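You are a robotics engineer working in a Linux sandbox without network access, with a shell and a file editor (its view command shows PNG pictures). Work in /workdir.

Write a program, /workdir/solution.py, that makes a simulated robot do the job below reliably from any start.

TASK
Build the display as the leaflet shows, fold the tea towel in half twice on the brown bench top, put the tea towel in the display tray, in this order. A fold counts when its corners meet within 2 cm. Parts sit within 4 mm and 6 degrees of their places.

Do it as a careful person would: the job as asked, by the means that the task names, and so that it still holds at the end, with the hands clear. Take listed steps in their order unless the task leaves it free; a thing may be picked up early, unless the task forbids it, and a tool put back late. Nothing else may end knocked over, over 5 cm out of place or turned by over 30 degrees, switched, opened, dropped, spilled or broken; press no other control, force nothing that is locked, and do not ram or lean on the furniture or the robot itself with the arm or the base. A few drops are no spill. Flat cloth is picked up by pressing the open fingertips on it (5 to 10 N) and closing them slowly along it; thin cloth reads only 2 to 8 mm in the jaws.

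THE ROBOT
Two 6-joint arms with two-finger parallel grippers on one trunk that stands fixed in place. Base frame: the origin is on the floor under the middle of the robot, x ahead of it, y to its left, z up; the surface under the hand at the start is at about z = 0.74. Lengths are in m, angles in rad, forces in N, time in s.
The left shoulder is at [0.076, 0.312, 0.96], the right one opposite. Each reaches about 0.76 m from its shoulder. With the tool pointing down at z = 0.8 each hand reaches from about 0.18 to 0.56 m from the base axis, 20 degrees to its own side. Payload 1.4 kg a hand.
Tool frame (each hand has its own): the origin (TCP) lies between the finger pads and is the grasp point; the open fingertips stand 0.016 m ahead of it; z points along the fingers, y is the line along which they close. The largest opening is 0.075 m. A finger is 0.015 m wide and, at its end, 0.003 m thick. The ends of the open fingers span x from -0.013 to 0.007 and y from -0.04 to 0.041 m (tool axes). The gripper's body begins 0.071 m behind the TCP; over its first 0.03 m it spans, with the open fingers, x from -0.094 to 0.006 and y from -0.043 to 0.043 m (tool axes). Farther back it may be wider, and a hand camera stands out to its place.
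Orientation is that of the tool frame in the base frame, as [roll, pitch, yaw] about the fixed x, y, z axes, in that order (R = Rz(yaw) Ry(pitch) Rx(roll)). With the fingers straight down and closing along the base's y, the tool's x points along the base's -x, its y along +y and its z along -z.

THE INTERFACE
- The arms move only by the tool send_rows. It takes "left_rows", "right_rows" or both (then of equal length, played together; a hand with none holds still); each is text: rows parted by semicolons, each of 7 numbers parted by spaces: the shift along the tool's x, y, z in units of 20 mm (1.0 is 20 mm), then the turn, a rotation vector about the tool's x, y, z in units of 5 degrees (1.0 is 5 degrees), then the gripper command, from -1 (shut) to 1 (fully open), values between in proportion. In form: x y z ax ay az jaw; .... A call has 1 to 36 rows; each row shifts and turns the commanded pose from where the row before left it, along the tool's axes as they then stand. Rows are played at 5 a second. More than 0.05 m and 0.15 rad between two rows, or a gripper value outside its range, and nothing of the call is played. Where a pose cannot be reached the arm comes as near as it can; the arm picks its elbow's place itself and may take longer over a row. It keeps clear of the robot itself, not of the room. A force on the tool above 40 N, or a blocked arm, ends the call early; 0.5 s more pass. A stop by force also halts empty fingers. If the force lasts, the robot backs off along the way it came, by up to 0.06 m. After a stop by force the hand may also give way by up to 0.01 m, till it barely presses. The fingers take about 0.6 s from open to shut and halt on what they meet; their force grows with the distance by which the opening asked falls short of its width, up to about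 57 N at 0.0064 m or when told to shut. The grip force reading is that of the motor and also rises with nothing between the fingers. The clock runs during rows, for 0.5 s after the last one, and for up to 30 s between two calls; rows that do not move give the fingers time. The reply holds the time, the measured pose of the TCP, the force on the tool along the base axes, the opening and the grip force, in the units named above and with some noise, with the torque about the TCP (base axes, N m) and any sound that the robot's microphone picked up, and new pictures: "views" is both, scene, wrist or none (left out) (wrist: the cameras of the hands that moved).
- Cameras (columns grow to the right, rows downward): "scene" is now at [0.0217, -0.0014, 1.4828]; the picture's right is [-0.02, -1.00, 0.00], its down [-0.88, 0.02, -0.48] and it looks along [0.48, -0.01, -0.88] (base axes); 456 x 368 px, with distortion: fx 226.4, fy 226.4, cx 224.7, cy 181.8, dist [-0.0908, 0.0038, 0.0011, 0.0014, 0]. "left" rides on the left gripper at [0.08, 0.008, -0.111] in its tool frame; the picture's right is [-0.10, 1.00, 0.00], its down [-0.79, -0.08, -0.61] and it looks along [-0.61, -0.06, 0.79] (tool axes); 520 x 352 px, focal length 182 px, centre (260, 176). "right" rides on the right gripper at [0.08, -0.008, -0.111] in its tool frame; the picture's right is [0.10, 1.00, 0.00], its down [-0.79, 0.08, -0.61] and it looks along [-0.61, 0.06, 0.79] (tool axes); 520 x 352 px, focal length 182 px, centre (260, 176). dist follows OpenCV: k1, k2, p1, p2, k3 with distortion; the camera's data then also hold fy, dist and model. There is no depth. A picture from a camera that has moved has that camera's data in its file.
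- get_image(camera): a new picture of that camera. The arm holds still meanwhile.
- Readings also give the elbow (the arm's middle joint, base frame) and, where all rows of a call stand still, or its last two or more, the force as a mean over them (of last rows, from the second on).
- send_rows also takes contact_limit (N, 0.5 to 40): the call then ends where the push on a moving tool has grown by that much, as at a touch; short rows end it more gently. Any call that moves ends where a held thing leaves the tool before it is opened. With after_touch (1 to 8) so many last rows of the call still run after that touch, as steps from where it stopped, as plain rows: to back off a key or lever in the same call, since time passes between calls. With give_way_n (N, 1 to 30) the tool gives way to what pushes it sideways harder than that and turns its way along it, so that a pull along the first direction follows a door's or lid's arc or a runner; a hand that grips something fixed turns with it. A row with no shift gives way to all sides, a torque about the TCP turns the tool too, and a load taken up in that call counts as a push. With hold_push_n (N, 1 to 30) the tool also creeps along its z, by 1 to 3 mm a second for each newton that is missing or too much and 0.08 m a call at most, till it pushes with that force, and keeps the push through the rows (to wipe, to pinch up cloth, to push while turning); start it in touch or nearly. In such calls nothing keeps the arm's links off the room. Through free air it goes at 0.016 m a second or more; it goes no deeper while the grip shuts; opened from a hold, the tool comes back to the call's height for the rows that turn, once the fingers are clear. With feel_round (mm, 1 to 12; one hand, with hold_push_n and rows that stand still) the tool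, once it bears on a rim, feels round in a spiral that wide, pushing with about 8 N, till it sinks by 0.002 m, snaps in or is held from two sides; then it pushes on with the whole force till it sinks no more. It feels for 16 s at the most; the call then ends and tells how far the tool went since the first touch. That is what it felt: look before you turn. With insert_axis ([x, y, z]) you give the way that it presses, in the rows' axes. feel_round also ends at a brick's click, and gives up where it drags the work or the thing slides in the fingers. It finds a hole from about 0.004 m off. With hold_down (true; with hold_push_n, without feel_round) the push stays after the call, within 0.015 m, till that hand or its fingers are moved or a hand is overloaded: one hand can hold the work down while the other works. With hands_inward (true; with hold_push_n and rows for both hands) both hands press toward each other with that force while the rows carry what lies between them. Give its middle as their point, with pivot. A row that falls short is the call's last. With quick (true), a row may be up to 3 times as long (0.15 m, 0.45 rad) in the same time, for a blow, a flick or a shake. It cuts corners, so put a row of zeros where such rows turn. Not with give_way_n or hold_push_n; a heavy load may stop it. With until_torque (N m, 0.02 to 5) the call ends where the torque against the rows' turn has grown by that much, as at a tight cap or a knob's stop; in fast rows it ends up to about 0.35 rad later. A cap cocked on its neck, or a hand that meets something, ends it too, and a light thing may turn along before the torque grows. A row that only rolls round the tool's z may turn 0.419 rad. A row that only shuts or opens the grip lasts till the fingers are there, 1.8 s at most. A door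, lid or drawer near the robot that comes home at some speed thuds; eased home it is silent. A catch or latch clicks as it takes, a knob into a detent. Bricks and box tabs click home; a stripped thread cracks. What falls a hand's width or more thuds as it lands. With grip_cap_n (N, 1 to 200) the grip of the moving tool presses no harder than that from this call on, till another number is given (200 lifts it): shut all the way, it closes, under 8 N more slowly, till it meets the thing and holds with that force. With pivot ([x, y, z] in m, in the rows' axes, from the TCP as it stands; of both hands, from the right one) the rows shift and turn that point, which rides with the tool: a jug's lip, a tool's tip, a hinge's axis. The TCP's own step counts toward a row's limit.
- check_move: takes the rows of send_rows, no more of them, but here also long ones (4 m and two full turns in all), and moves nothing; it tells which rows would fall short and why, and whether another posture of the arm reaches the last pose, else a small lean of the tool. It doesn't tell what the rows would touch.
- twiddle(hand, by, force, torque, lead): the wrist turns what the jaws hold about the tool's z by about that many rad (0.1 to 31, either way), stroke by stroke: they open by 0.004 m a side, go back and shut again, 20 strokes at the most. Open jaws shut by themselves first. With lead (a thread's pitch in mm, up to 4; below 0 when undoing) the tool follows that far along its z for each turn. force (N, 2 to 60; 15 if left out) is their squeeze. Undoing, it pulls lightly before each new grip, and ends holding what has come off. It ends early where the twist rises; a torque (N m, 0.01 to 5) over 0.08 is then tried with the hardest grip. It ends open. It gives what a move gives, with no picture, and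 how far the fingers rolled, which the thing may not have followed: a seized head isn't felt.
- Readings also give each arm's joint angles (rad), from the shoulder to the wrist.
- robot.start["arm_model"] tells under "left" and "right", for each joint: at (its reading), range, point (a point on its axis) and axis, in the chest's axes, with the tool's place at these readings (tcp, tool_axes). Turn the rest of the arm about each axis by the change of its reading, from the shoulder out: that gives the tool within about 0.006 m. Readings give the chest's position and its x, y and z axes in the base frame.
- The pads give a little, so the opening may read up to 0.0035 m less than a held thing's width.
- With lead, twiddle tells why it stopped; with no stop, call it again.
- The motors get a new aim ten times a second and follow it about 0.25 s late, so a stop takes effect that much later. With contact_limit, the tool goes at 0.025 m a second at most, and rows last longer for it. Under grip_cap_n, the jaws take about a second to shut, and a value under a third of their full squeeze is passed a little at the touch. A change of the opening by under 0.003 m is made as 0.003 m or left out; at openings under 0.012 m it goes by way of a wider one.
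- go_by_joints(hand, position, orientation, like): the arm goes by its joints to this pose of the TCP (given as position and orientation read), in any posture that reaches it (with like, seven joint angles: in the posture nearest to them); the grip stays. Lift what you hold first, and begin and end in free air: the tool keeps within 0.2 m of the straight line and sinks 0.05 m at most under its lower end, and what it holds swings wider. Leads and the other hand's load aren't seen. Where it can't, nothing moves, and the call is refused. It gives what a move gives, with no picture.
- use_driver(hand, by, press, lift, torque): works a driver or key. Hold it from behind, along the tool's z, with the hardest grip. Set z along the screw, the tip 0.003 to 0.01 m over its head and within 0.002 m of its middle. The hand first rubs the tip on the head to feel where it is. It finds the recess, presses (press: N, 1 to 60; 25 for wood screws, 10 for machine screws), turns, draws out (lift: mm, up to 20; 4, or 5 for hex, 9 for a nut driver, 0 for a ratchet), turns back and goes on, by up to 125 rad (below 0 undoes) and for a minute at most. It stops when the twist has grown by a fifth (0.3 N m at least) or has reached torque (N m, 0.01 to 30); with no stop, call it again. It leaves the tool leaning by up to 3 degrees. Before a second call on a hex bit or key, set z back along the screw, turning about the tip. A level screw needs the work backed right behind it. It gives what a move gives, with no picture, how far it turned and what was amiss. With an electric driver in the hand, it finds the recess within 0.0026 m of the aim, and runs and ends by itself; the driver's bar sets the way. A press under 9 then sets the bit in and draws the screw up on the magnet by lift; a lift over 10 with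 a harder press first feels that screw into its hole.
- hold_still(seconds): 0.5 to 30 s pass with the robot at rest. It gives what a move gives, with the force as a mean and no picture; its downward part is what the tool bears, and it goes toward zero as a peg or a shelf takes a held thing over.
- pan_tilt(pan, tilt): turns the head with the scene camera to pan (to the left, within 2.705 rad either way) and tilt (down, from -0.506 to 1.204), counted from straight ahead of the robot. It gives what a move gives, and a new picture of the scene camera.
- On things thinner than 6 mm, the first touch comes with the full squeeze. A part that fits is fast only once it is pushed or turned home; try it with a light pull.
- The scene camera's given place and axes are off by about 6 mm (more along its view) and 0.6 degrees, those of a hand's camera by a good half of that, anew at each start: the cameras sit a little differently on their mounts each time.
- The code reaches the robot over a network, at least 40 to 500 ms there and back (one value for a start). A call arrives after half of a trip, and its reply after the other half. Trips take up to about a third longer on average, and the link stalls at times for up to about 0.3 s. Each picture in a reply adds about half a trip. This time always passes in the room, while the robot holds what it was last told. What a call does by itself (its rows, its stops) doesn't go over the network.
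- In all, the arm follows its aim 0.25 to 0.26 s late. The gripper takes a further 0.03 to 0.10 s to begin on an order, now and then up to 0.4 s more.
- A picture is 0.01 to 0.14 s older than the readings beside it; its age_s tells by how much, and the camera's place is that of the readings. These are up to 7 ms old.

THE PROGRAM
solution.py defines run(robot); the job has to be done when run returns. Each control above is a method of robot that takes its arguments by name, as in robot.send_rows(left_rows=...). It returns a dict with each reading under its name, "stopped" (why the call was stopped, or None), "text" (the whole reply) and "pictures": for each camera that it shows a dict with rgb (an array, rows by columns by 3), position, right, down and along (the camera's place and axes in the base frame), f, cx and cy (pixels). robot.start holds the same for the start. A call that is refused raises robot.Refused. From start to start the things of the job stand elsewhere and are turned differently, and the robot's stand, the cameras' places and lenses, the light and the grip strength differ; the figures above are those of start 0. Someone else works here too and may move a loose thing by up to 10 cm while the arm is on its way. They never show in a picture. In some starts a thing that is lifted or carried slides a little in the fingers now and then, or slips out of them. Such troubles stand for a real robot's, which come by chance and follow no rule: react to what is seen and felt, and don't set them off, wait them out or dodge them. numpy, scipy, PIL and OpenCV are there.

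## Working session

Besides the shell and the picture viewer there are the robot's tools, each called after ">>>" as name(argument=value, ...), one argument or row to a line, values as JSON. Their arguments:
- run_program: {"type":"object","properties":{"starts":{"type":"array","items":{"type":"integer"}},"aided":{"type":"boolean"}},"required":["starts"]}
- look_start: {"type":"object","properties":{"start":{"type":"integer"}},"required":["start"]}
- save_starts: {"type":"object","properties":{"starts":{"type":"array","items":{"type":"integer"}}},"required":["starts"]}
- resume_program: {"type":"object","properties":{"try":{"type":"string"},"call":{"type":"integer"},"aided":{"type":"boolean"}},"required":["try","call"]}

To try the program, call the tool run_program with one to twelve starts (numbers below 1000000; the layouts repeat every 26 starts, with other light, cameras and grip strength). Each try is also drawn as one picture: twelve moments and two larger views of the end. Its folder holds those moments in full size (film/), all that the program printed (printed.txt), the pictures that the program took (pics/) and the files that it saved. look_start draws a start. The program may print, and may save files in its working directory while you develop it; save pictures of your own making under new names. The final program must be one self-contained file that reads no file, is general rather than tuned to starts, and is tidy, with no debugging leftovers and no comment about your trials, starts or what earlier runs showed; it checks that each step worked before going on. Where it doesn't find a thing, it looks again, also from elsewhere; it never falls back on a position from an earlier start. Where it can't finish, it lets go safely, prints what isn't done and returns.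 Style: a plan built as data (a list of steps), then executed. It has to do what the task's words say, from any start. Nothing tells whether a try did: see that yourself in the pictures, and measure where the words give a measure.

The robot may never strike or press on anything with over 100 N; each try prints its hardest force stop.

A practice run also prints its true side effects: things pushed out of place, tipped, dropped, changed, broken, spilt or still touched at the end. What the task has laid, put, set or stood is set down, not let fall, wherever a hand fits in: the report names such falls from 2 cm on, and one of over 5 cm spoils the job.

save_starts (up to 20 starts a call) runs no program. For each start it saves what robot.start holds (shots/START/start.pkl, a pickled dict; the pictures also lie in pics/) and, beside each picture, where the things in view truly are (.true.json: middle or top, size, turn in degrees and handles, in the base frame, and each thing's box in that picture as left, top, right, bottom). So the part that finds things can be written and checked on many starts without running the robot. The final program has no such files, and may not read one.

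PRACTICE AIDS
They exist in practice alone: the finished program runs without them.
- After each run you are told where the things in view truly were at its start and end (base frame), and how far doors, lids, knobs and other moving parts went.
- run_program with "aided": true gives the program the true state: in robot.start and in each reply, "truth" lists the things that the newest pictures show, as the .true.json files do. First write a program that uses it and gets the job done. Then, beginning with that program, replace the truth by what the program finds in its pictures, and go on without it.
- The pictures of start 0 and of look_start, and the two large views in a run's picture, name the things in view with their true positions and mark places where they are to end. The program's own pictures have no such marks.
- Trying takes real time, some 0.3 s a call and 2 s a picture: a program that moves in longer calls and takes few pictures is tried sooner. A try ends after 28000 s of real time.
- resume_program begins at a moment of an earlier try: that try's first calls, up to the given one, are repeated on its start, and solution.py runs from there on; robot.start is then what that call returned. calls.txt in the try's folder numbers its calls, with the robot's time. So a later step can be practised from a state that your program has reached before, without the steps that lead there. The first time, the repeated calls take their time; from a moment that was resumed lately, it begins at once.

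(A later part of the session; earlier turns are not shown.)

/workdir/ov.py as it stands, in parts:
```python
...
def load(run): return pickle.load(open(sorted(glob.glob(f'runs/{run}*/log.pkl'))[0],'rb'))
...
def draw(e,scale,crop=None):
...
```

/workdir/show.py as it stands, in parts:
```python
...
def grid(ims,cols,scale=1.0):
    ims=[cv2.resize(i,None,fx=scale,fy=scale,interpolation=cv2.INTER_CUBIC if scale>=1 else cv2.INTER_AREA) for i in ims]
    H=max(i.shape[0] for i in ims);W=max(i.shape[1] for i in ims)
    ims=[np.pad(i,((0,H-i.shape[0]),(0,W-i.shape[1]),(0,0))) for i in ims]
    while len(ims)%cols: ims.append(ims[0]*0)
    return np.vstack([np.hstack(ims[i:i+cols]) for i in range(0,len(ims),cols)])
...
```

```bash
cd /workdir && wc -l src/*.py && cat src/o_towel.py
```

```text
   137 src/a_kin.py
   109 src/c_solid.py
   110 src/d_view.py
   125 src/e_belief.py
    89 src/f_shapes.py
   113 src/g_match.py
   222 src/h_rig.py
   346 src/i_world.py
   146 src/j_moves.py
   144 src/k_survey.py
    57 src/l_grasps.py
   144 src/m_hands.py
   361 src/n_display.py
   404 src/o_towel.py
    88 src/z_main.py
  2595 total


TIPS = np.array([0, 0, 0.017])
PAR = dict(opening=0.052, force=8.0, lean=0.6, sweep=0.125, inset=0.014, off=0.01, drag=5.0, pull=0.002, carry=0.048, loose=0.012, spine=0.013, tension=0.008, tension2=0.0, over=0.0,
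           force2=11.0, opening2=0.052, pace=0.006, clear=0.04, swing=0.6, leans=((0.6, 0.6), (0.3, 0.6)), leans2=((0.85, 1.1), (0.6, 0.85), (0.6, 0.6), (0.3, 0.6)), reach=0.0015, pull2=0.002, tilt=0.45,
           stack=0.001, roll=0.15, force3=10.0, stroke=0.03, light=3.0, release=0.024, head=0.018, pull3=0.007,
           skew=-0.01, skew2=0.065, shift=0.0015, shift2=-0.003, hand=1, gain=0.8, lift=0.062, gap=0.03)
TILTS = (0, -0.2, 0.15, -0.4, 0.3, 0.45, 0.58, 0.68, 0.75)


def touch_pose(along, heading, tilt):
    """A tool pose with the fingertips on the y axis of a frame on the bench."""
    return pose([0, along, 0.001 + 0.005 * abs(np.sin(tilt))], tool_axes(heading, tilt)) @ pose(-TIPS)


def footprint(T, size, height=0.01):
    return [(box(*size, 0, height), T)]


def strip_shifts(before, after, closed):
    """How far along x the cloth has moved between two strips, outside either finger, as the jaws closed so far."""
    inward, shifts = np.arange(-8, closed / 0.0005 + 1, dtype=int), []
    for span, steps in ((np.arange(70, 145), inward), (np.arange(256, 331), -inward)):
        misses = [np.nanvar(after[:, span] - before[:, span - k]) for k in steps]
        shifts.append(steps[np.nanargmin(misses)] * 0.0005)
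    return np.array(shifts)


class Lay:
    """Lifting the towel along a line and laying it down behind that. The line's frame has its y along it and its x
    toward the robot; `head` is how much cloth lies on that side of the shut jaws once it is laid, `tail` how much
    on the other. For each end of the line, `insets` tells how far inside the towel the fingertips stand, and
    `tilts` how they are best tilted."""

    def __init__(self, towel, turn, goal):
        self.turn, self.goal = turn, goal
        self.across, self.width = np.abs(turn[:2, :2] @ towel.size)
        self.crease = towel.T @ pose(R=turn)

    @property
    def ends(self):
        return {end: (self.width / 2 - inset - 0.004, self.tilts[end]) for end, inset in self.insets.items()}

    @property
    def result(self):
        return Outline(self.goal @ pose([self.head - self.depth / 2, 0, 0], rz(-np.pi / 2)), (self.width, self.depth))

    def hands(self, touches, width):
        return {side: self.hand(self.crease, G, width) for side, G in touches.items()}

    def legs(self):
        """The line's way from where it is pinched to where it is laid."""
        stops = [(self.crease, 0.008), (shifted(self.crease, UP * 0.03), 0.014),
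                 (self.crease @ pose(UP * self.lift, ry(self.landing[0][2])), 0.02),
                 *((self.goal @ pose([x, 0, z], ry(lean)), 0.012) for x, z, lean in self.landing),
                 (self.goal @ pose([0, 0, 0.004 + 0.02 * abs(self.lean)], ry(self.lean)), 0)]
        return [line(A, B, stride, 0.08) for (A, stride), (B, _) in zip(stops, stops[1:])]

    def frames(self):
        return [self.crease] + [S for leg in self.legs() for S in leg[::-3][::-1]]


class Fold(Lay):
    """Lifting the towel along its middle. Once it is doubled, its lower ply is caught by the margin that shows at
    the loose side."""

    def __init__(self, towel, goal, lean, swing, sweep, doubled):
        super().__init__(towel, min((rz(0), rz(np.pi)), key=lambda turn: (towel.T[:3, :3] @ turn)[0, 0]), goal)
        self.loose = PAR["hand"] * doubled
        self.insets = {end: {0: PAR["inset"], 1: PAR["loose"], -1: PAR["spine"]}[end * self.loose] for end in (1, -1)}
        self.tilts = {end: PAR["tilt"] * (end == self.loose) for end in (1, -1)}
        self.opening, self.pull, self.tension = [PAR[key + "2" * doubled] for key in ("opening", "pull", "tension")]
        self.give, self.inmost = 0.0, 0.03
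        self.force = (PAR["force2" if doubled else "force"], PAR["force"])
        self.depth, self.head, self.tail = self.across / 2, 0.0, (self.across - self.opening) / 2
        self.lean, self.sweep, self.lift, self.release = lean, sweep, self.tail + PAR["clear"], 0.024
        self.heading, self.toes, self.wide = np.pi / 2, np.array([-0.5, 0.5]) * self.opening, OPENING
        self.gain, self.skew, self.shift = 0.0, PAR["skew" + "2" * doubled], PAR["shift" + "2" * doubled]
        self.landing = [(-self.tail - sweep, self.lift, swing), (-self.tail - sweep, self.tail + 0.018, swing),
                        (0.025 - self.tail, self.tail - 0.015, swing), (-0.03, 0.05, swing)]

    def hand(self, S, G, width):
        """The pose of a hand that holds at G, with the line at S. Only the hand at the loose side leans far."""
        return S @ pose(R=ry(min(0, PAR["swing"] + np.arcsin(S[2, 0])) * (G[1, 3] * self.loose < 0))) @ G

    @property
    def ground(self):
        """The part of the bench that the cloth passes over as it is laid."""
        return footprint(self.goal @ pose([-(self.depth + self.sweep - 0.04) / 2, 0, 0]), (self.depth + self.sweep - 0.02, self.width), 0.15)

    def mark(self, world, view, y):
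        """How far along x the towel's middle line, along which a stripe has its edge, lies from the crease at y."""
        seen = world.stripe(view, self.crease @ pose([0, y, 0]))
        stripe = world.stripes[0] * self.turn[0, 0] * STRIPE / 2
        return None if seen is None else (seen - stripe + CHECK / 2) % CHECK - CHECK / 2 - self.skew * y - self.shift


class Stow(Lay):
    """Lifting both ends of the folded towel's last crease just over the tray's far wall, and drawing it in."""

    def __init__(self, towel, tray, lean):
        self.opening, self.force, self.pull, self.loose = PAR["carry"], PAR["force3"], PAR["pull3"], 0
        self.tension, self.give, self.inmost = 0.0, 0.5, 0.008
        self.depth, self.head, self.heading, self.toes, self.wide = towel.size[1], PAR["head"], np.pi, np.zeros(1), self.opening
        x = self.depth / 2 - self.head - 0.004
        super().__init__(towel, rz(np.pi / 2), tray @ pose([x, -0.015, 0.005]))
        self.crease = self.crease @ pose([self.depth / 2 - self.head, 0, 0])
        self.insets, self.tilts = dict.fromkeys((1, -1), self.opening - PAR["off"]), dict.fromkeys((1, -1), 0.0)
        self.lean, self.lift, self.release, self.gain = lean, PAR["lift"], PAR["release"], PAR["gain"]
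        self.landing = [(-0.12 - x, self.lift - 0.005, 0.3 * lean), (-0.08 - x, self.lift - 0.005, 0.4 * lean), (-0.02, 0.022, lean)]

    def hand(self, S, G, width):
        """The inner finger holds the plies down while the outer one pushes their ends up against it."""
        tips, end = apply(G, TIPS), np.sign(G[1, 3])
        roll = np.arcsin(PAR["stack"] / max(width, PAR["stack"] / np.sin(PAR["roll"])))
        return S @ pose(tips, rx(-end * roll)) @ pose(Y_AXIS * end * width / 2 - tips) @ G

    def mark(self, world, view, y):
        """How far along x the towel's side lies from where it was thought to be at y."""
        edge = world.cloth_edge(view, self.crease @ pose([0, y, 0.002], rz(-np.pi / 2)), 0.03, self.head)
        return None if len(edge) < 5 else np.median(apply(inv(self.crease), edge)[:, 0]) - self.head


class Folder(Builder):
    """Folds the towel by lifting it along its middle and laying it down to one side."""

    folds, cloth_held = 0, False

    def view_towel(self):
        for side in SIDE:
            self.park(side)
        view = self.world.picture("scene")
        if not self.world.find_towel(view):
            raise Trouble("the towel is not to be seen")
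        if not self.folds:
            self.world.read_stripes(view)

    def touches(self, frames, ends, headings, width, hand=lambda S, G, width: S @ G):
        """How both hands best follow these frames: their poses there. `ends` gives, for each end of y, how far out
        the fingertips go and the best tilt; `width` is the jaws' at the start and at the end."""
        way, choices, widths = np.sign(frames[0][1, 1] + frames[-1][1, 1]), [], [width] * 3 + [width / 3] * len(frames)
        tall = [s for thing in self.world.things if thing is not self.world.tray for s in thing.solids] + BEAM
        for side, s in SIDE.items():
            arm, rated, (out, best) = self.arm[side], [], ends[-s * way]
            for G, tilt in [(touch_pose(-s * way * out, s * way * heading, tilt), tilt) for heading in headings for tilt in TILTS
                            if not best or abs(tilt - best) < 0.16]:
                first, last = hand(frames[0], G, width), hand(frames[-1], G, width / 2)
                poses = [shifted(first, UP * 0.05), drawn_back(last, 0.05), first] + [hand(S, G, 0.0) for S in frames]
                if all(clearance(hand_solids(side, T, 0.0), BEAM, 0.012) >= 0.012 * self.care for T in poses[:-7:-1]) and all(
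                        arm.ease(T) > 0.08 * self.care for T in poses):
                    rated.append((min(0.3, *map(arm.ease, poses)) - (0.4 + 2 * best) * abs(tilt - best), G, poses))
            if not rated:
                return None
            choices.append(rated)

        @cache
        def clear(k, j):
            side, poses = list(SIDE)[k], choices[k][j][2]
            return all(self.fits(side, T, tall, 0.012, 0, width=w)
                       and self.fits(side, T, self.world.tray.solids + BENCH, 0.003, 0, width=width / 3) for T, w in zip(poses, widths))

        for (i, left), (j, right) in sorted(product(*map(enumerate, choices)), key=lambda pair: -pair[0][1][0] - pair[1][1][0]):
            arms = ([arm.solids(arm.solve(T), w) for arm, T in zip(self.arm.values(), pair)] for *pair, w in zip(left[2], right[2], widths))
            if all(clearance(*pair) > 0.012 + 0.008 * self.care for pair in arms) and clear(0, i) and clear(1, j):
                return {"left": left[1], "right": right[1]}
        return None

    def best_of(self, options, what):
        """The first of the options, in order of cost, for which a way is found."""
        options = sorted(options, key=lambda option: option[0])
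        for self.care in (1.0, 0.4):
            for _, plan, *arguments in options:
                found = plan(*arguments)
                if found:
                    return (*arguments, found)
        raise Trouble(f"no way to {what}")

    def others(self, *left_out):
        return [s for thing in self.world.things if thing not in left_out for s in thing.solids]

    def plan_lay(self, lay):
        if not lay.head and clearance(lay.ground, self.others()) < 0.02 * self.care:
            return None
        return self.touches(lay.frames(), lay.ends, [lay.heading], lay.opening, lay.hand)

    def hover(self, poses, width):
        self.rig.set_jaws({side: width for side in poses})
        for side, T in poses.items():
            self.go(side, shifted(T, UP * 0.05))
        if self.world.towel_moved(self.world.picture("scene")):
            raise Trouble("the towel is not where it was")

    def edge_miss(self, view, lay, G, height=0.002):
        """How far along the crease the fingertips at G have to go to stand rightly inside the towel's edge."""
        end = np.sign(G[1, 3])
        frame, out = lay.crease @ pose([-lay.head, 0, height], rz(np.pi * (end < 0))), end * apply(G, FINGERTIP * (1, 0, 1))[1]
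        x, y, _ = apply(inv(frame), self.world.cloth_edge(view, frame, 0.055, out + lay.insets[end])).T
        if len(x) < 10:
            return 0.0
        edge, inset = np.polyval(np.polyfit(x, y, 2), (lay.toes + lay.head) * end).min(), lay.insets[end]
        stripe = self.world.stripe(view, frame @ pose([0, edge - 0.025, -0.002], rz(-np.pi / 2)), CHECK / 2)
        if end == lay.loose and stripe is not None:
            inset = max(0.003, 0.025 + stripe - STRIPE / 2 - PAR["reach"])
            self.note("i%.0f" % (inset * 1000))
        return end * max(edge - inset - out, -lay.inmost)

    def aim_pinch(self, lay, touches):
        """Moves the crease onto what the hands' cameras show of the towel, and the hands to its ends."""
        views = {side: self.world.picture(side) for side in SIDE}
        ys = [apply(G, TIPS)[1] * 0.85 for G in touches.values()]
        marks = [lay.mark(self.world, views[side], y) for side, y in zip(touches, ys)]
        self.note(marks)
        if None not in marks:
            marks[np.argmax(np.abs(marks))] -= CHECK * round((marks[0] - marks[1]) / CHECK) * (1, -1)[np.argmax(np.abs(marks))]
            slope, shift = np.polyfit(ys, marks, 1)
            lay.crease = lay.crease @ pose([shift, 0, 0], rz(-slope))
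        for side, G in touches.items():
            touches[side] = shifted(G, Y_AXIS * self.edge_miss(views[side], lay, G))

    def find_margin(self, lay, touches):
        """Presses the fingertips on the towel, and sets those at its loose side anew till they stand on the margin."""
        frame, side = lay.crease, "left" if lay.loose < 0 else "right"
        for _ in range(3):
            self.bear_down({side: [frame @ G] * 3 for side, G in touches.items()}, lay.force)
            G = inv(frame) @ self.arm[side].tool
            miss = self.edge_miss(self.world.picture(side), lay, G, apply(G, FINGERTIP * (1, 0, 1))[2] - 0.001)
            self.note(miss)
            if abs(miss) < 0.0025:
                return
            self.rig.follow({side: [shifted(frame @ touches[side], UP * z) for z in (0.004, 0.012)]}, free=False)
            touches[side] = shifted(touches[side], Y_AXIS * miss)
            self.come_down({side: frame @ touches[side]})

    def come_down(self, poses):
        above = {side: shifted(T, UP * 0.015) for side, T in poses.items()}
        self.rig.follow({side: line(self.arm[side].tool, T, 0.012) for side, T in above.items()})
        self.rig.settle(above, 0.001, 3)
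        self.rig.follow({side: [shifted(T, UP * z) for z in (0.01, 0.006, 0.003)] for side, T in poses.items()}, free=False)

    def bear_down(self, paths, force, ramp=True, **options):
        force = dict(zip(SIDE, np.ones(2) * force))
        return self.rig.track({side: [self.arm[side].pressing(T, apply(T, TIPS), -UP * force[side] * min(1, (k + 1) / 3 if ramp else 1))
                                      for k, T in enumerate(poses)] for side, poses in paths.items()}, free=False, **options)

    def lift_off(self, sides=SIDE, **options):
        self.rig.follow({side: line(self.arm[side].tool, drawn_back(self.arm[side].tool, 0.06), 0.01) for side in sides},
                        free=False, **options)

    def strip(self, side, lay):
        """What a hand's camera shows of the cloth along the line of its fingertips."""
        tips = apply(inv(lay.crease) @ self.arm[side].tool, FINGERTIP * (1, 0, 1))
        T = lay.crease @ pose([*tips[:2], 0.002], rx(np.pi * (tips[1] > 0)))
        return self.world.cloth_strip(self.world.picture(side), T)

    def pinch(self, lay, touches):
        """Presses the open fingertips on the towel and shuts them step by step, keeping the hands on their way."""
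        self.bear_down({side: [T] * 4 for side, T in lay.hands(touches, lay.opening).items()}, lay.force)
        ends = np.sign([G[1, 3] for G in touches.values()])

        def drift():
            return ends * [(apply(inv(lay.crease) @ arm.tool, TIPS) - apply(lay.hand(pose(), touches[side], arm.width), TIPS))[1]
                           for side, arm in self.arm.items()]

        start, leads, rolls = drift(), np.full(2, lay.tension), np.zeros(2)
        strips = {side: self.strip(side, lay) for side in SIDE if not lay.head}
        for width in [*np.arange(lay.opening - PAR["pace"], 0.012, -PAR["pace"]), 0.0, 0.0]:
            led = {side: pose(Y_AXIS * lead, ry(roll)) @ G for (side, G), lead, roll in zip(touches.items(), leads * ends, rolls)}
            paths = {side: [T] * 2 for side, T in lay.hands(led, width).items()}
            any(self.bear_down(paths, lay.force, False, jaws=dict.fromkeys(SIDE, [jaw_for(width)])) for _ in range(3))
            if width > 0.033 and strips:
                shifts = [strip_shifts(strip, self.strip(side, lay), lay.opening - width) for side, strip in strips.items()]
                self.note(tuple(shifts))
                rolls = np.clip(10 * np.sum(shifts, 1), -0.07, 0.07)
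            self.note("step")
            leads = np.clip(leads - lay.gain * (drift() - start + 0.001), -0.02, 0.015)
        self.note("shut")
        if min(arm.width for arm in self.arm.values()) < 0.001:
            self.rig.set_jaws({side: lay.opening for side in touches}, 6)
            self.lift_off(touches)
            raise Trouble("the fingers have not caught the towel")

    def lay(self, lay, touches):
        self.hover(lay.hands(touches, lay.opening), lay.opening)
        self.lay_now = lay
        self.aim_pinch(lay, touches)
        self.come_down(lay.hands(touches, lay.opening))
        if lay.loose:
            self.find_margin(lay, touches)
        self.note("down")
        self.pinch(lay, touches)
        self.cloth_held = True
        grips = {side: shifted(G, Y_AXIS * lay.pull * np.sign(G[1, 3])) for side, G in touches.items()}
        for k, leg in enumerate(lay.legs()):
            self.rig.follow({side: [lay.hand(S, G, 0.0) for S in leg] for side, G in grips.items()}, free=False)
            self.note(k)
        widths = np.linspace(0, lay.release, 5)[[1, 2, 3, 4, 4, 4]]
        self.rig.follow({side: [lay.hand(leg[-1], shifted(G, Y_AXIS * lay.give * width * np.sign(G[1, 3])), 0.0) for width in widths]
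                         for side, G in grips.items()}, jaws=dict.fromkeys(SIDE, [jaw_for(width) for width in widths]), free=False)
        self.note("open")
        self.cloth_held = False
        self.lift_off(jaws=dict.fromkeys(SIDE, np.linspace(jaw_for(lay.release), jaw_for(lay.wide), 8)))
        self.world.towel, self.folds = lay.result, self.folds + 1
        self.world.stripes = self.world.stripes @ lay.turn[:2, :2] @ rz(-np.pi / 2)[:2, :2]

    def note(self, tag):
        pass

    def fold(self):
        """Doubles the towel across the side that points more nearly away from the robot."""
        self.view_towel()
        towel, near = self.world.towel, max(0.27, self.world.front + 0.03)
        options = [(dx + 2 * abs(dy) + 0.5 * abs(yaw) - (lean + swing) / 2 - 6 * sweep, self.plan_lay,
                    Fold(towel, pose([near + dx, dy, BENCH_Z], rz(np.pi + yaw)), lean, swing, sweep, self.folds))
                   for dx, dy, yaw, (lean, swing), sweep in product(np.arange(6 if self.folds else 3) * 0.03, (0, -0.04, 0.04, -0.08, 0.08), (0, -0.25, 0.25),
                                                           PAR["leans" + "2" * self.folds], PAR["sweep"] - np.arange(3) * 0.03)]
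        self.lay(*self.best_of(options, "fold the towel"))

    def plan_turn(self, goal, spot):
        towel, across = self.world.towel, pose(R=rz(heading_of(spot) - np.pi / 2))
        outlines = [thing.corners for thing in self.world.things if thing.known and not thing.parent]
        path = slide_path(towel.T, goal, Outline(pose(), towel.size).corners, outlines, 0.015 * self.care)
        if all(T[0, 3] - abs(T[0, :2] @ spot) > self.world.front + 0.02 for T in path):
            touches = self.touches([T @ across for T in path[:1] + path[::-4][::-1]], dict.fromkeys((1, -1), (np.hypot(*spot), 0.0)),
                                   np.radians(np.arange(0, 360, 45)), 0.0)
            return touches and (path, {side: across @ G for side, G in touches.items()})

    def turn_towel(self, spot, way=None):
        """Slides the towel round under fingertips at a spot and the opposite one, till its long side points this way
        (degrees). The blue end of the flat towel goes to the near side, so that the light one comes to lie on top."""
        self.view_towel()
        towel, front = self.world.towel, self.world.front
        options, (a, b), back = [], spot, int(PAR["over"] * (not self.folds))
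        way = 180 * (self.world.stripes[0] > 0) if way is None else way
        for yaw, x, y in product((-18, 0, 18), max(0.33, front + towel.size[0] / 2 - 0.08) + np.arange(6) * 0.025,
                                 np.arange(-2, 3) * 0.04):
            goal = pose([x, y, BENCH_Z], rz(np.radians(way + yaw)))
            goal = goal @ pose(R=rz(0.06 * back * np.sign((inv(towel.T) @ goal)[1, 0])))
            overhang = max(0, front - Outline(goal, towel.size).corners[:, 0].min())
            half = blend(towel.T, goal, 0.5)
            spot = max(((a, b), (-a, b)), key=lambda spot: abs(half[1, :2] @ spot))
            options.append((2 * overhang + gap(towel.T, goal) @ np.array([0.5, 0.05]) + 0.001 * abs(yaw) + 2 * abs(y) + 4 * max(0, x - 0.43),
                            self.plan_turn, goal, spot))
        path, touches = self.best_of(options, "turn the towel")[-1]
        self.slide_towel(path + path[-2:-2 - back:-1], touches)

    def slide_towel(self, path, touches):
        self.stroke({side: [T @ G for T in path] for side, G in touches.items()}, PAR["drag"])
        self.world.towel = Outline(path[-1], self.world.towel.size)

    def stroke(self, paths, force):
        """Draws the fingertips along the cloth."""
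        self.hover({side: poses[0] for side, poses in paths.items()}, 0.0)
        self.come_down({side: poses[0] for side, poses in paths.items()})
        self.bear_down({side: poses[:1] * 2 + poses + poses[-1:] for side, poses in paths.items()}, force)
        self.lift_off()

    def smooth_towel(self):
        """Strokes the towel outward across the diagonal along which turning it may have raised a ridge."""
        self.view_towel()
        towel = self.world.towel
        options = [(-a, self.plan_turn, towel.T, (a, 0.11)) for a in (0.14, 0.11, 0.08)]
        touches = self.best_of(options, "smooth the towel")[-1][1]
        self.stroke({side: [towel.T @ shifted(G, unit(apply(G, TIPS) * (1, 1, 0)) * out) for out in np.linspace(-PAR["stroke"], 0, 7)]
                     for side, G in touches.items()}, PAR["light"])

    def stows(self, T):
        """Ways to draw the towel into the tray at T."""
        return [(-lean, self.plan_lay, Stow(self.world.towel, T, lean)) for lean in (-0.2, -0.35, -0.5, -0.65)]

    def tray_before(self, towel):
        """The tray's pose with its far wall along the folded towel's crease, and the display at the right."""
        return towel @ pose(R=rz(np.pi / 2)) @ pose([self.world.towel.size[1] / 2 + PAR["gap"] + 0.1175, 0.015, 0])

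    def plan_tray(self, goal):
        """Whether the folded towel could be stowed from this place."""
        world = self.world
        before = world.tray.local, world.towel
        world.tray.local, world.towel = self.tray_before(goal), Outline(goal, world.towel.size)
        standing = [s for thing in (world.leaflet, world.block) for s in thing.solids]
        found = (clearance(world.tray.solids + footprint(goal, world.towel.size), standing) > 0.015 * self.care
                 and any(plan(lay) for _, plan, lay in self.stows(world.tray.T)))
        world.tray.local, world.towel = before
        return found and self.plan_turn(goal, (0.075, 0.01))

    def push_towel_back(self):
        """Slides the folded towel away from the robot, to make room for the tray in front of it."""
        self.view_towel()
        towel = self.world.towel
        front, behind = self.world.front, 0.1175 + PAR["gap"] + towel.size[1] / 2
        options = [(abs(x - max(0.33, front + 0.11)) + abs(y) / 2, self.plan_tray, pose([x + behind, y, BENCH_Z], rz(np.pi / 2)))
                   for x, y in product(np.arange(0.26, 0.38, 0.015), (0, -0.04, 0.04)) if x > front + 0.05]
        self.slide_towel(*self.best_of(options, "make room for the tray")[-1])

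    def fetch_tray(self):
        self.view_towel()
        self.move_tray(self.tray_before(self.world.towel.T))

    def stow_towel(self):
        self.view_towel()
        self.locate(self.world.tray)
        self.lay(*self.best_of(self.stows(self.world.tray.T), "lay the towel in the tray"))

    def waiting_place(self):
        return pose([max(0.36, self.world.front + 0.18), self.world.towel.corners[:, 1].min() - 0.27, BENCH_Z], rz(-np.pi / 2))
```

```bash
cd /workdir && cat src/z_main.py && cat exp/full.py && cat mk.py
```

```text
ATTEMPTS = 5


def make_plan(job):
    world = job.world
    tray, sign = world.tray, world.sign
    holes = [Socket(tray, (x, RAIL_Y, RAIL_Z), POST_DEPTH) for x in (HOLE_X, -HOLE_X)]
    return [
        ("calibrate the hand cameras", job.calibrate_cameras),
        ("find the things", job.survey),
        ("calibrate the left arm", job.calibrate_arm, "left"),
        ("calibrate the right arm", job.calibrate_arm, "right"),
        ("set the tray up for building", lambda: job.move_tray(job.building_place())),
        ("fit the label", job.fit, world.label, Socket(tray, (0, RAIL_Y, RAIL_Z), LABEL_DEPTH)),
        ("fit the first post", job.fit, world.posts[0], holes[0]),
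        ("fit the second post", job.fit, world.posts[1], holes[1]),
        ("fit the sign", job.fit, sign, Socket(tray, SIGN_SEAT + UP * SIGN_DEPTH, SIGN_DEPTH)),
        ("fit the hoop", job.fit, world.hoop, Socket(sign, (0, 0, 0.05), HOOP_DEPTH)),
        ("set the display straight", job.true_up, True),
        ("slide the tray aside", lambda: job.move_tray(job.waiting_place())),
        ("turn the towel", job.turn_towel, (0.11, 0.11)),
        ("smooth the towel", job.smooth_towel),
        ("fold the towel once", job.fold),
        ("turn the doubled towel", job.turn_towel, (0.11, 0.06), 0),
        ("fold the towel again", job.fold),
        ("push the folded towel back", job.push_towel_back),
        ("fetch the tray", job.fetch_tray),
        ("lay the towel in the tray", job.stow_towel),
        ("check the display", job.true_up),
        ("take the hands away", job.recover),
    ]


class Job(Folder):
    """The whole job, and the ways out of trouble."""

    def recover(self):
        """Lets go of the towel, frees the empty hands from whatever they touch and takes them out of the way."""
        if self.cloth_held:
            self.cloth_held = False
            self.rig.follow({side: line(arm.tool, shifted(arm.tool, UP * min(0, BENCH_Z + 0.05 - arm.tool[2, 3])), 0.01)
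                             for side, arm in self.arm.items()}, free=False)
            self.rig.set_jaws(dict.fromkeys(SIDE, 0.04), 4)
        for side, arm in self.arm.items():
            for thing in self.held(side):
                if arm.width < 0.002:
                    thing.lose()
            if not self.held(side) and self.room(side, arm.q, self.obstacles(side)) < 0.015:
                self.let_go(side, min(OPENING, arm.width + 0.02))
        for side in SIDE:
            if not self.held(side):
                self.park(side)
        self.look("scene", self.world.things)

    def give_up(self):
        """Puts down what the hands still hold."""
        for side in SIDE:
            for thing in self.held(side):
                self.put_down(side, thing)
        self.recover()


def carry_out(job, entry):
    """Tries a step a few times. Returns whether it worked."""
    name, action, *arguments = entry
    for attempt in range(ATTEMPTS):
        try:
            if attempt:
                job.recover()
            job.care = 1.0
            action(*arguments)
            return True
        except Exception as trouble:
            print(f"Trouble when trying to {name}: {trouble}")
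    return False


def run(robot):
    job = Job(World(robot))
    plan = make_plan(job)
    for count, entry in enumerate(plan):
        if not carry_out(job, entry):
            carry_out(job, ("let go safely", job.give_up))
            print("Not done:", "; ".join(name for name, *_ in plan[count:]))
            return
    print("The job is done.")
def towel_truth():
    t=[t for t in DEV['spy'].truth if t['name']=='tea towel']
    return (np.array(t[0]['own_corners']),t[0]) if t else (None,None)
def report(job,tag):
    for s in SIDE: job.park(s)
    v=job.world.picture('scene')
    C,t=towel_truth();o=job.world.towel
    d=lambda a,b:'%d,%d'%tuple((C[a]-C[b])[:2]*1000)
    worst=max(np.linalg.norm(C[a]-C[b]) for a,b in (((0,3),(1,2)) if tag in ('F1','R') else product(range(4),range(4))))
    k=np.argsort(C[:,2]) if tag=='F2' else 0
    print(' ',DEV['spy'].n,tag,'W%d'%(worst*1000),d(0,3),d(1,2),*([d(0,1),d(3,2)] if tag!='F1' else []),'t%d'%(t['top_z']*1000-740),t['lies_open'],*([''.join(map(str,k))] if tag=='F2' else []))
    if tag=='S':
        y=[t for t in DEV['spy'].truth if t['name']=='display tray' and 'top' in t][0]
        P=(np.array(t['corners'])-y['top'])@rz(np.radians(y['yaw']));print('  in tray',(1000*(np.array([.1115,.144])-np.abs(P[:,:2]).max(0))).round())
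    return worst
def note(job,tag):
    if isinstance(tag,list): return print(' a',*['-' if m is None else '%.0f'%(m*1000) for m in tag],end='')
    if isinstance(tag,tuple): return PAR.get('strips') and print(' s'+'/'.join('%.0f,%.0f'%tuple(t*1000) for t in tag),end='')
    if isinstance(tag,str) and ',' in tag: return print(' T'+tag,end='')
    if isinstance(tag,str) and tag[0]=='i': return print(' '+tag,end='')
    if isinstance(tag,float): return print(' m%.0f'%(tag*1000),end='')
    if tag=='step' and PAR.get('drift'): print(' d'+'/'.join('%.0f'%(1000*abs(apply(inv(job.lay_now.crease)@a.tool,TIPS)[1])) for a in job.arm.values()),end='')
    if tag=='shut': print(' w',*['%.1f'%(a.width*1000) for a in job.arm.values()],'L%.1f s%.0f'%(job.lay_now.lean,1000*getattr(job.lay_now,'sweep',0)),end='')
    if job.folds in PAR.get('watch',()) and tag in PAR.get('tags',('down','shut',2,4,6,'open')):
        for h in SIDE:
            job.world.picture(h);DEV['extra']=None;DEV['notes'].append((job.folds,tag,job.lay_now.crease,job.lay_now.goal))
Job.note=note
def display_errors():
    tr=DEV['spy'].truth or [];y=[t for t in tr if t['name']=='display tray' and 'centre' in t]
    if not y: return print('  display unseen')
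    y=y[0];out=[]
    for t in tr:
        if t['name'] in ('sign post','dark green sign','cream label block','little woven hoop'):
            p=(np.array(t['centre'])-y['centre'])@rz(np.radians(y['yaw']))*1000
            out.append('%s %.0f,%.0f,%.0f %s/%s'%(t['name'].split()[-1][0] if 'label' not in t['name'] else 'l',*p,'' if 'post' in t['name'] else '%.0f'%((t['yaw']-y['yaw']+90)%180-90),t.get('tilt','')))
    print('  D',' | '.join(out))
def experiment(job):
    n=int(re.findall(r'start(\d+)',os.getcwd())[0]);V=CONFIG.get('par',[{}]);PAR.update(V[n//26%len(V)])
    try:
        for k,entry in enumerate(make_plan(job)):
            if k<DEV['step'] or k>CONFIG.get('last',99) or k in CONFIG.get('skip',()): continue
            DEV['step']=k;dev_save();print('%d:%d'%(k,DEV['spy'].n),end=' ') if k>3 else 0
            if not carry_out(job,entry): break
            tag={14:'F1',16:'F2',19:'S'}.get(k)
            if tag and DEV['spy'].truth and report(job,tag)>0.07: break
            if k in (9,10,21) and job.world.hoop.parent is job.world.sign: job.world.picture('scene');display_errors()
        else: DEV['step']=99;dev_save()
    finally: job.rig.robot.pan_tilt(pan=2.6,tilt=-0.5)
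import sys,glob
src=''.join(open(f).read() for f in sorted(glob.glob('/workdir/src/*.py')))
if sys.argv[1:]==['final']: out=src
else:
    cfg=eval('dict(%s)'%' '.join(sys.argv[1:]))
    out=src+'\nCONFIG=%r\n'%cfg+open('/workdir/exp/harness.py').read()+(open('/workdir/exp/%s.py'%cfg['exp']).read() if 'exp' in cfg else '')
compile(out,'s','exec');open('/workdir/solution.py','w').write(out)
```

```bash
cd /workdir && ls runs | tail -40 | tr '\n' ' '; cat t106.py; cat ov.py; python3 ov.py 053_start156 270-295 | head -40
```

```text
051_start300 051_start308 051_start311 052_start260 052_start263 052_start265 052_start268 052_start272 052_start279 052_start287 052_start292 052_start296 052_start300 052_start308 052_start311 053_start156 053_start158 053_start161 053_start166 053_start168 053_start175 053_start183 053_start186 053_start189 053_start196 053_start202 053_start207 054_start161 055_start156 055_start158 055_start161 055_start166 055_start168 055_start175 055_start183 055_start186 055_start189 055_start196 055_start202 055_start207 from ov import *
os.environ['RAW']='1';ims=[]
import re
for r in sys.argv[1].split(','):
    L=load(r);txt=open(glob.glob('runs/%s*/printed.txt'%r)[0]).read()
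    a=int(re.findall(r'17:(\d+)',txt)[0]);b=int(re.findall(r'19:(\d+)',txt)[0])
    s=[e for e in L if e['cam']=='scene']
    S=[[e for e in s if e['n']>=a][0],[e for e in s if e['n']>=b][0],s[-1]]
    H=[[e for e in L if e['cam']==c and e['n']>b][0] for c in ('left','right')]
    ims+=[draw(e,1.6,(145,120,305,250)) for e in S[:2]]+[draw(e,0.64,(60,27,460,352)) for e in H]+[draw(S[2],1.6,(145,140,305,270))]
cv2.imwrite('v/a.png',grid(ims,5,1))
"""ov.py RUN cols scale n[:x0,y0,x1,y1]...  (n = call number, or a-b range); no n: list notes. RAW=1: no overlay"""
from lib import *
import os
SH={'leaflet':LEAFLET,'tray':TRAY,'post block':BLOCK,'sign':SIGN,'label':LABEL,'hoop':HOOP,'first post':POST,'second post':POST}
class Cam: pass
def load(run): return pickle.load(open(sorted(glob.glob(f'runs/{run}*/log.pkl'))[0],'rb'))
def view_of(e):
    c=Cam();c.T=e['T'];return View(dict(rgb=e['rgb'],f=e['f'][0],fy=e['f'][1],cx=e['centre'][0]+.5,cy=e['centre'][1]+.5,dist=e['dist']),c)
def draw(e,scale,crop=None):
    v=view_of(e);im=cv2.resize(e['rgb'][:,:,::-1],None,fx=scale,fy=scale,interpolation=cv2.INTER_CUBIC)
    if not os.environ.get('RAW'):
        for name,T in e['things'].items():
            P,_=SH[name].outline(apply(inv(T),v.T[:3,3]));uv=v.project(apply(T,P))
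            for p in np.rint((uv[v.shows(uv)]+.5)*scale-.5).astype(int): cv2.circle(im,tuple(map(int,p)),int(scale>1.9),(0,255,0),-1)
        for pts in (e.get('extra') or []):
            uv=v.project(np.atleast_2d(pts))
            for p in np.rint((uv[v.shows(uv)]+.5)*scale-.5).astype(int): cv2.circle(im,tuple(map(int,p)),1,(0,0,255),-1)
    if e['cam']!='scene': im=im[::-1,::-1]
    if crop: x0,y0,x1,y1=[int(c*scale) for c in crop];im=im[y0:y1,x0:x1]
    im=im.copy();cv2.putText(im,'%d %s'%(e['n'],e['cam']),(3,12),0,0.45,(0,0,255),1);return im
if __name__=='__main__':
    if len(sys.argv)<=3:
        lo,hi=map(int,sys.argv[2].split('-')) if len(sys.argv)>2 else (0,9999)
        for e in load(sys.argv[1]):
            if lo<=e['n']<=hi: print(e['n'],e['cam'][0],'; '.join(str(x if isinstance(x,str) else x[:2]) for x in e['notes']))
        sys.exit()
    ims=[]
    for run in sys.argv[1].split(','):
        L=load(run)
        for a in sys.argv[4:]:
            a,*c=a.split(':');crop=list(map(int,c[0].split(','))) if c else None
            if a.startswith('L'): sel=L[-int(a[1:]):][:1]
            else: lo,hi=(list(map(int,a.split('-')))*2)[:2];sel=[e for e in L if lo<=e['n']<=hi]
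            ims+=[draw(e,float(sys.argv[3]),crop) for e in sel]
    cv2.imwrite('v/a.png',grid(ims,int(sys.argv[2]),1))
279 l (2, 'shut')
280 r (2, 'shut')
284 l (2, 2)
285 r (2, 2)
290 l (2, 'open')
291 r (2, 'open')
295 s 
```

```bash
cd /workdir && cat > t107.py <<'E'
from ov import *
os.environ['RAW']='1';ims=[]
for r in sys.argv[1].split(','):
    L=load(r)
    for e in L:
        if e['cam']!='scene' and any(not isinstance(x,str) and x[0]==int(sys.argv[2]) and str(x[1]) in sys.argv[3].split(',') for x in e['notes']):
            ims.append(draw(e,float(sys.argv[4]),(140,60,380,290)))
cv2.imwrite('v/a.png',grid(ims,int(sys.argv[5]),1))
E
python3 t107.py 053_start156,053_start166,053_start183 2 shut,2 1.7 4
```

```text
(no output)
```

View /workdir/v/a.png

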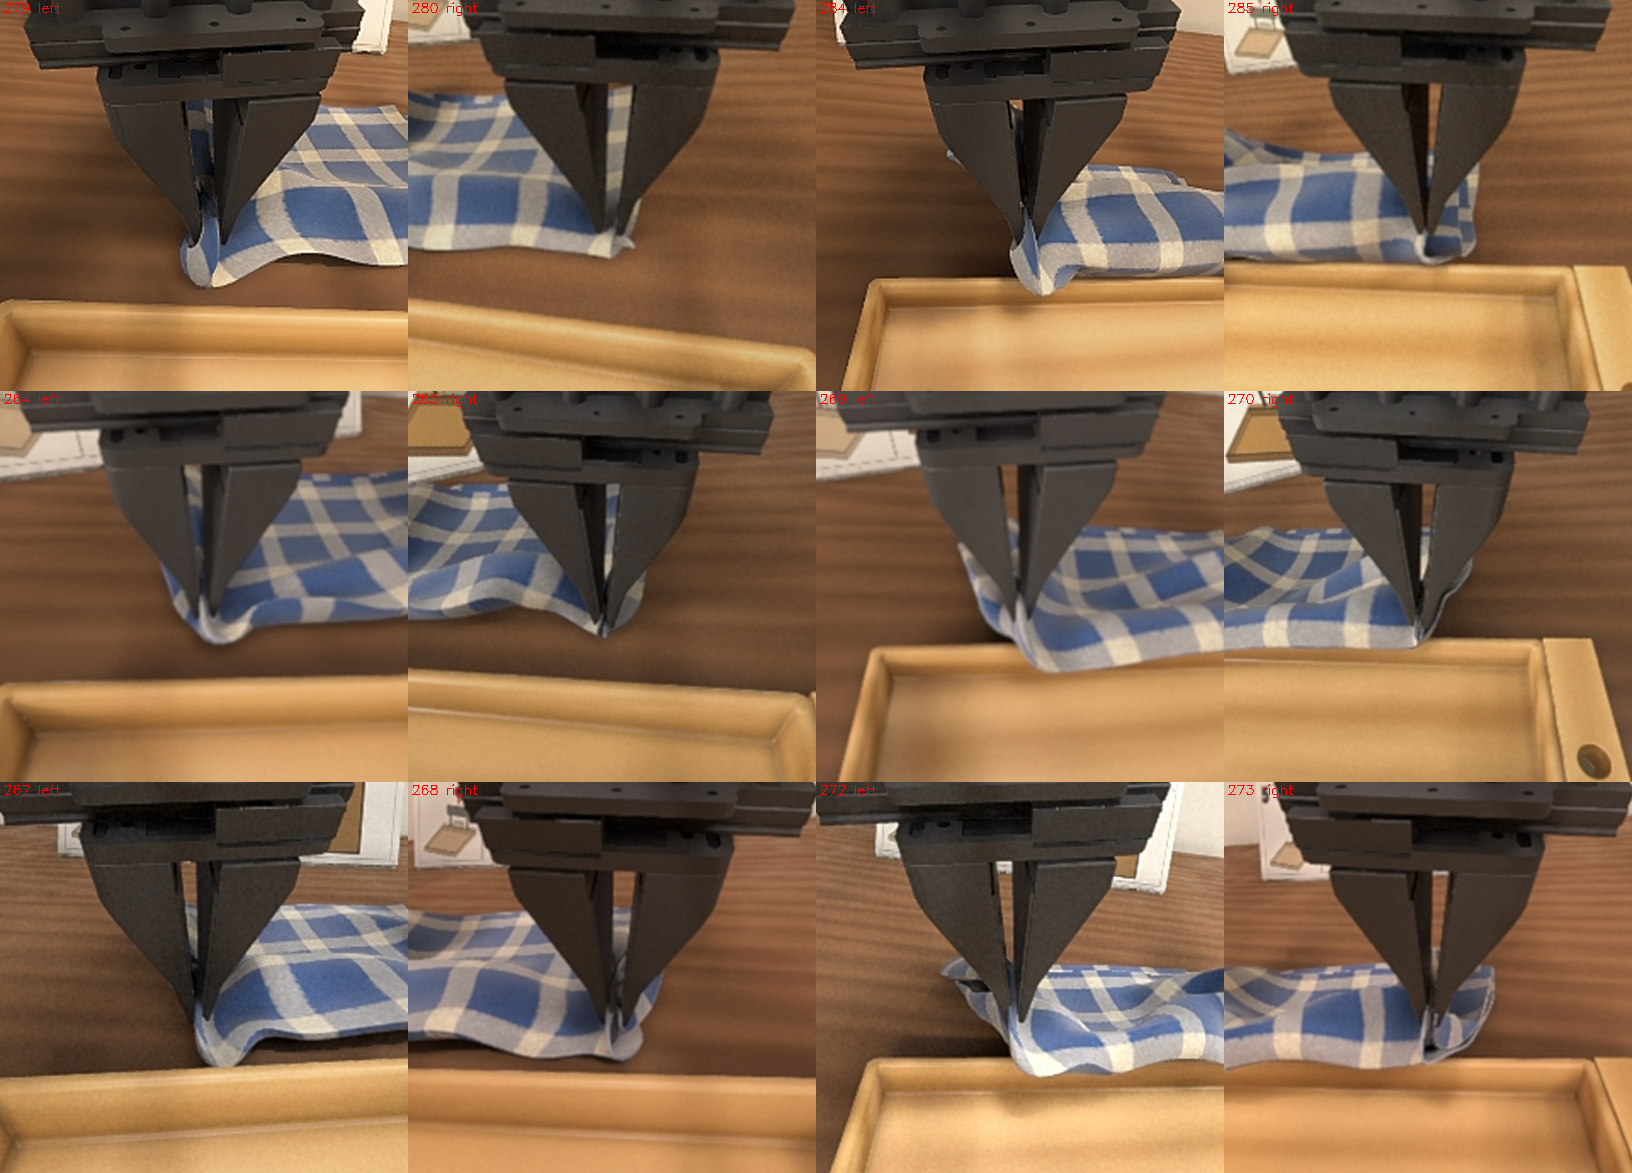

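```bash
cd /workdir && for r in 051 052 053 055; do for d in runs/${r}_*; do echo -n "${d#runs/} "; grep -oE "(F1|F2| S) W[0-9]+( -?[0-9]+,-?[0-9]+)+ t[0-9]+ [A-Za-z]+( [0-3]{4})?" $d/printed.txt | sed 's/ False//; s/ True/ OPEN/' | tr '\n' '|'; echo; done; done; python3 - <<'E'
import json,glob
f=sorted(glob.glob('/workdir/shots/*/pics/*scene*.true.json'))[0]
for t in json.load(open(f)) if isinstance(json.load(open(f)),list) else json.load(open(f))['things']:
    if 'towel' in t['name']: print(t)
E
```

```text
051_start260 
051_start263 
051_start265 
051_start268 
051_start272 
051_start279 
051_start287 
051_start292 
051_start296 
051_start300 
051_start308 
051_start311 
052_start260 
052_start263 
052_start265 
052_start268 
052_start272 
052_start279 
052_start287 
052_start292 
052_start296 
052_start300 
052_start308 
052_start311 
053_start156 
053_start158 
053_start161 
053_start166 
053_start168 
053_start175 
053_start183 
053_start186 
053_start189 
053_start196 
053_start202 
053_start207 
055_start156 
055_start158 
055_start161 
055_start166 
055_start168 
055_start175 
055_start183 
055_start186 
055_start189 
055_start196 
055_start202 
055_start207 
{'name': 'tea towel', 'centre': [0.445, 0.11, 0.741], 'corners': [[0.279, -0.123, 0.741], [0.596, -0.127, 0.745], [0.604, 0.335, 0.741], [0.287, 0.338, 0.741]], 'top_z': 0.745, 'own_corners': [[0.279, -0.123, 0.741], [0.596, -0.127, 0.745], [0.604, 0.335, 0.741], [0.287, 0.338, 0.741]], 'lies_open': 1.0, 'box': [122, 143, 254, 220]}
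```

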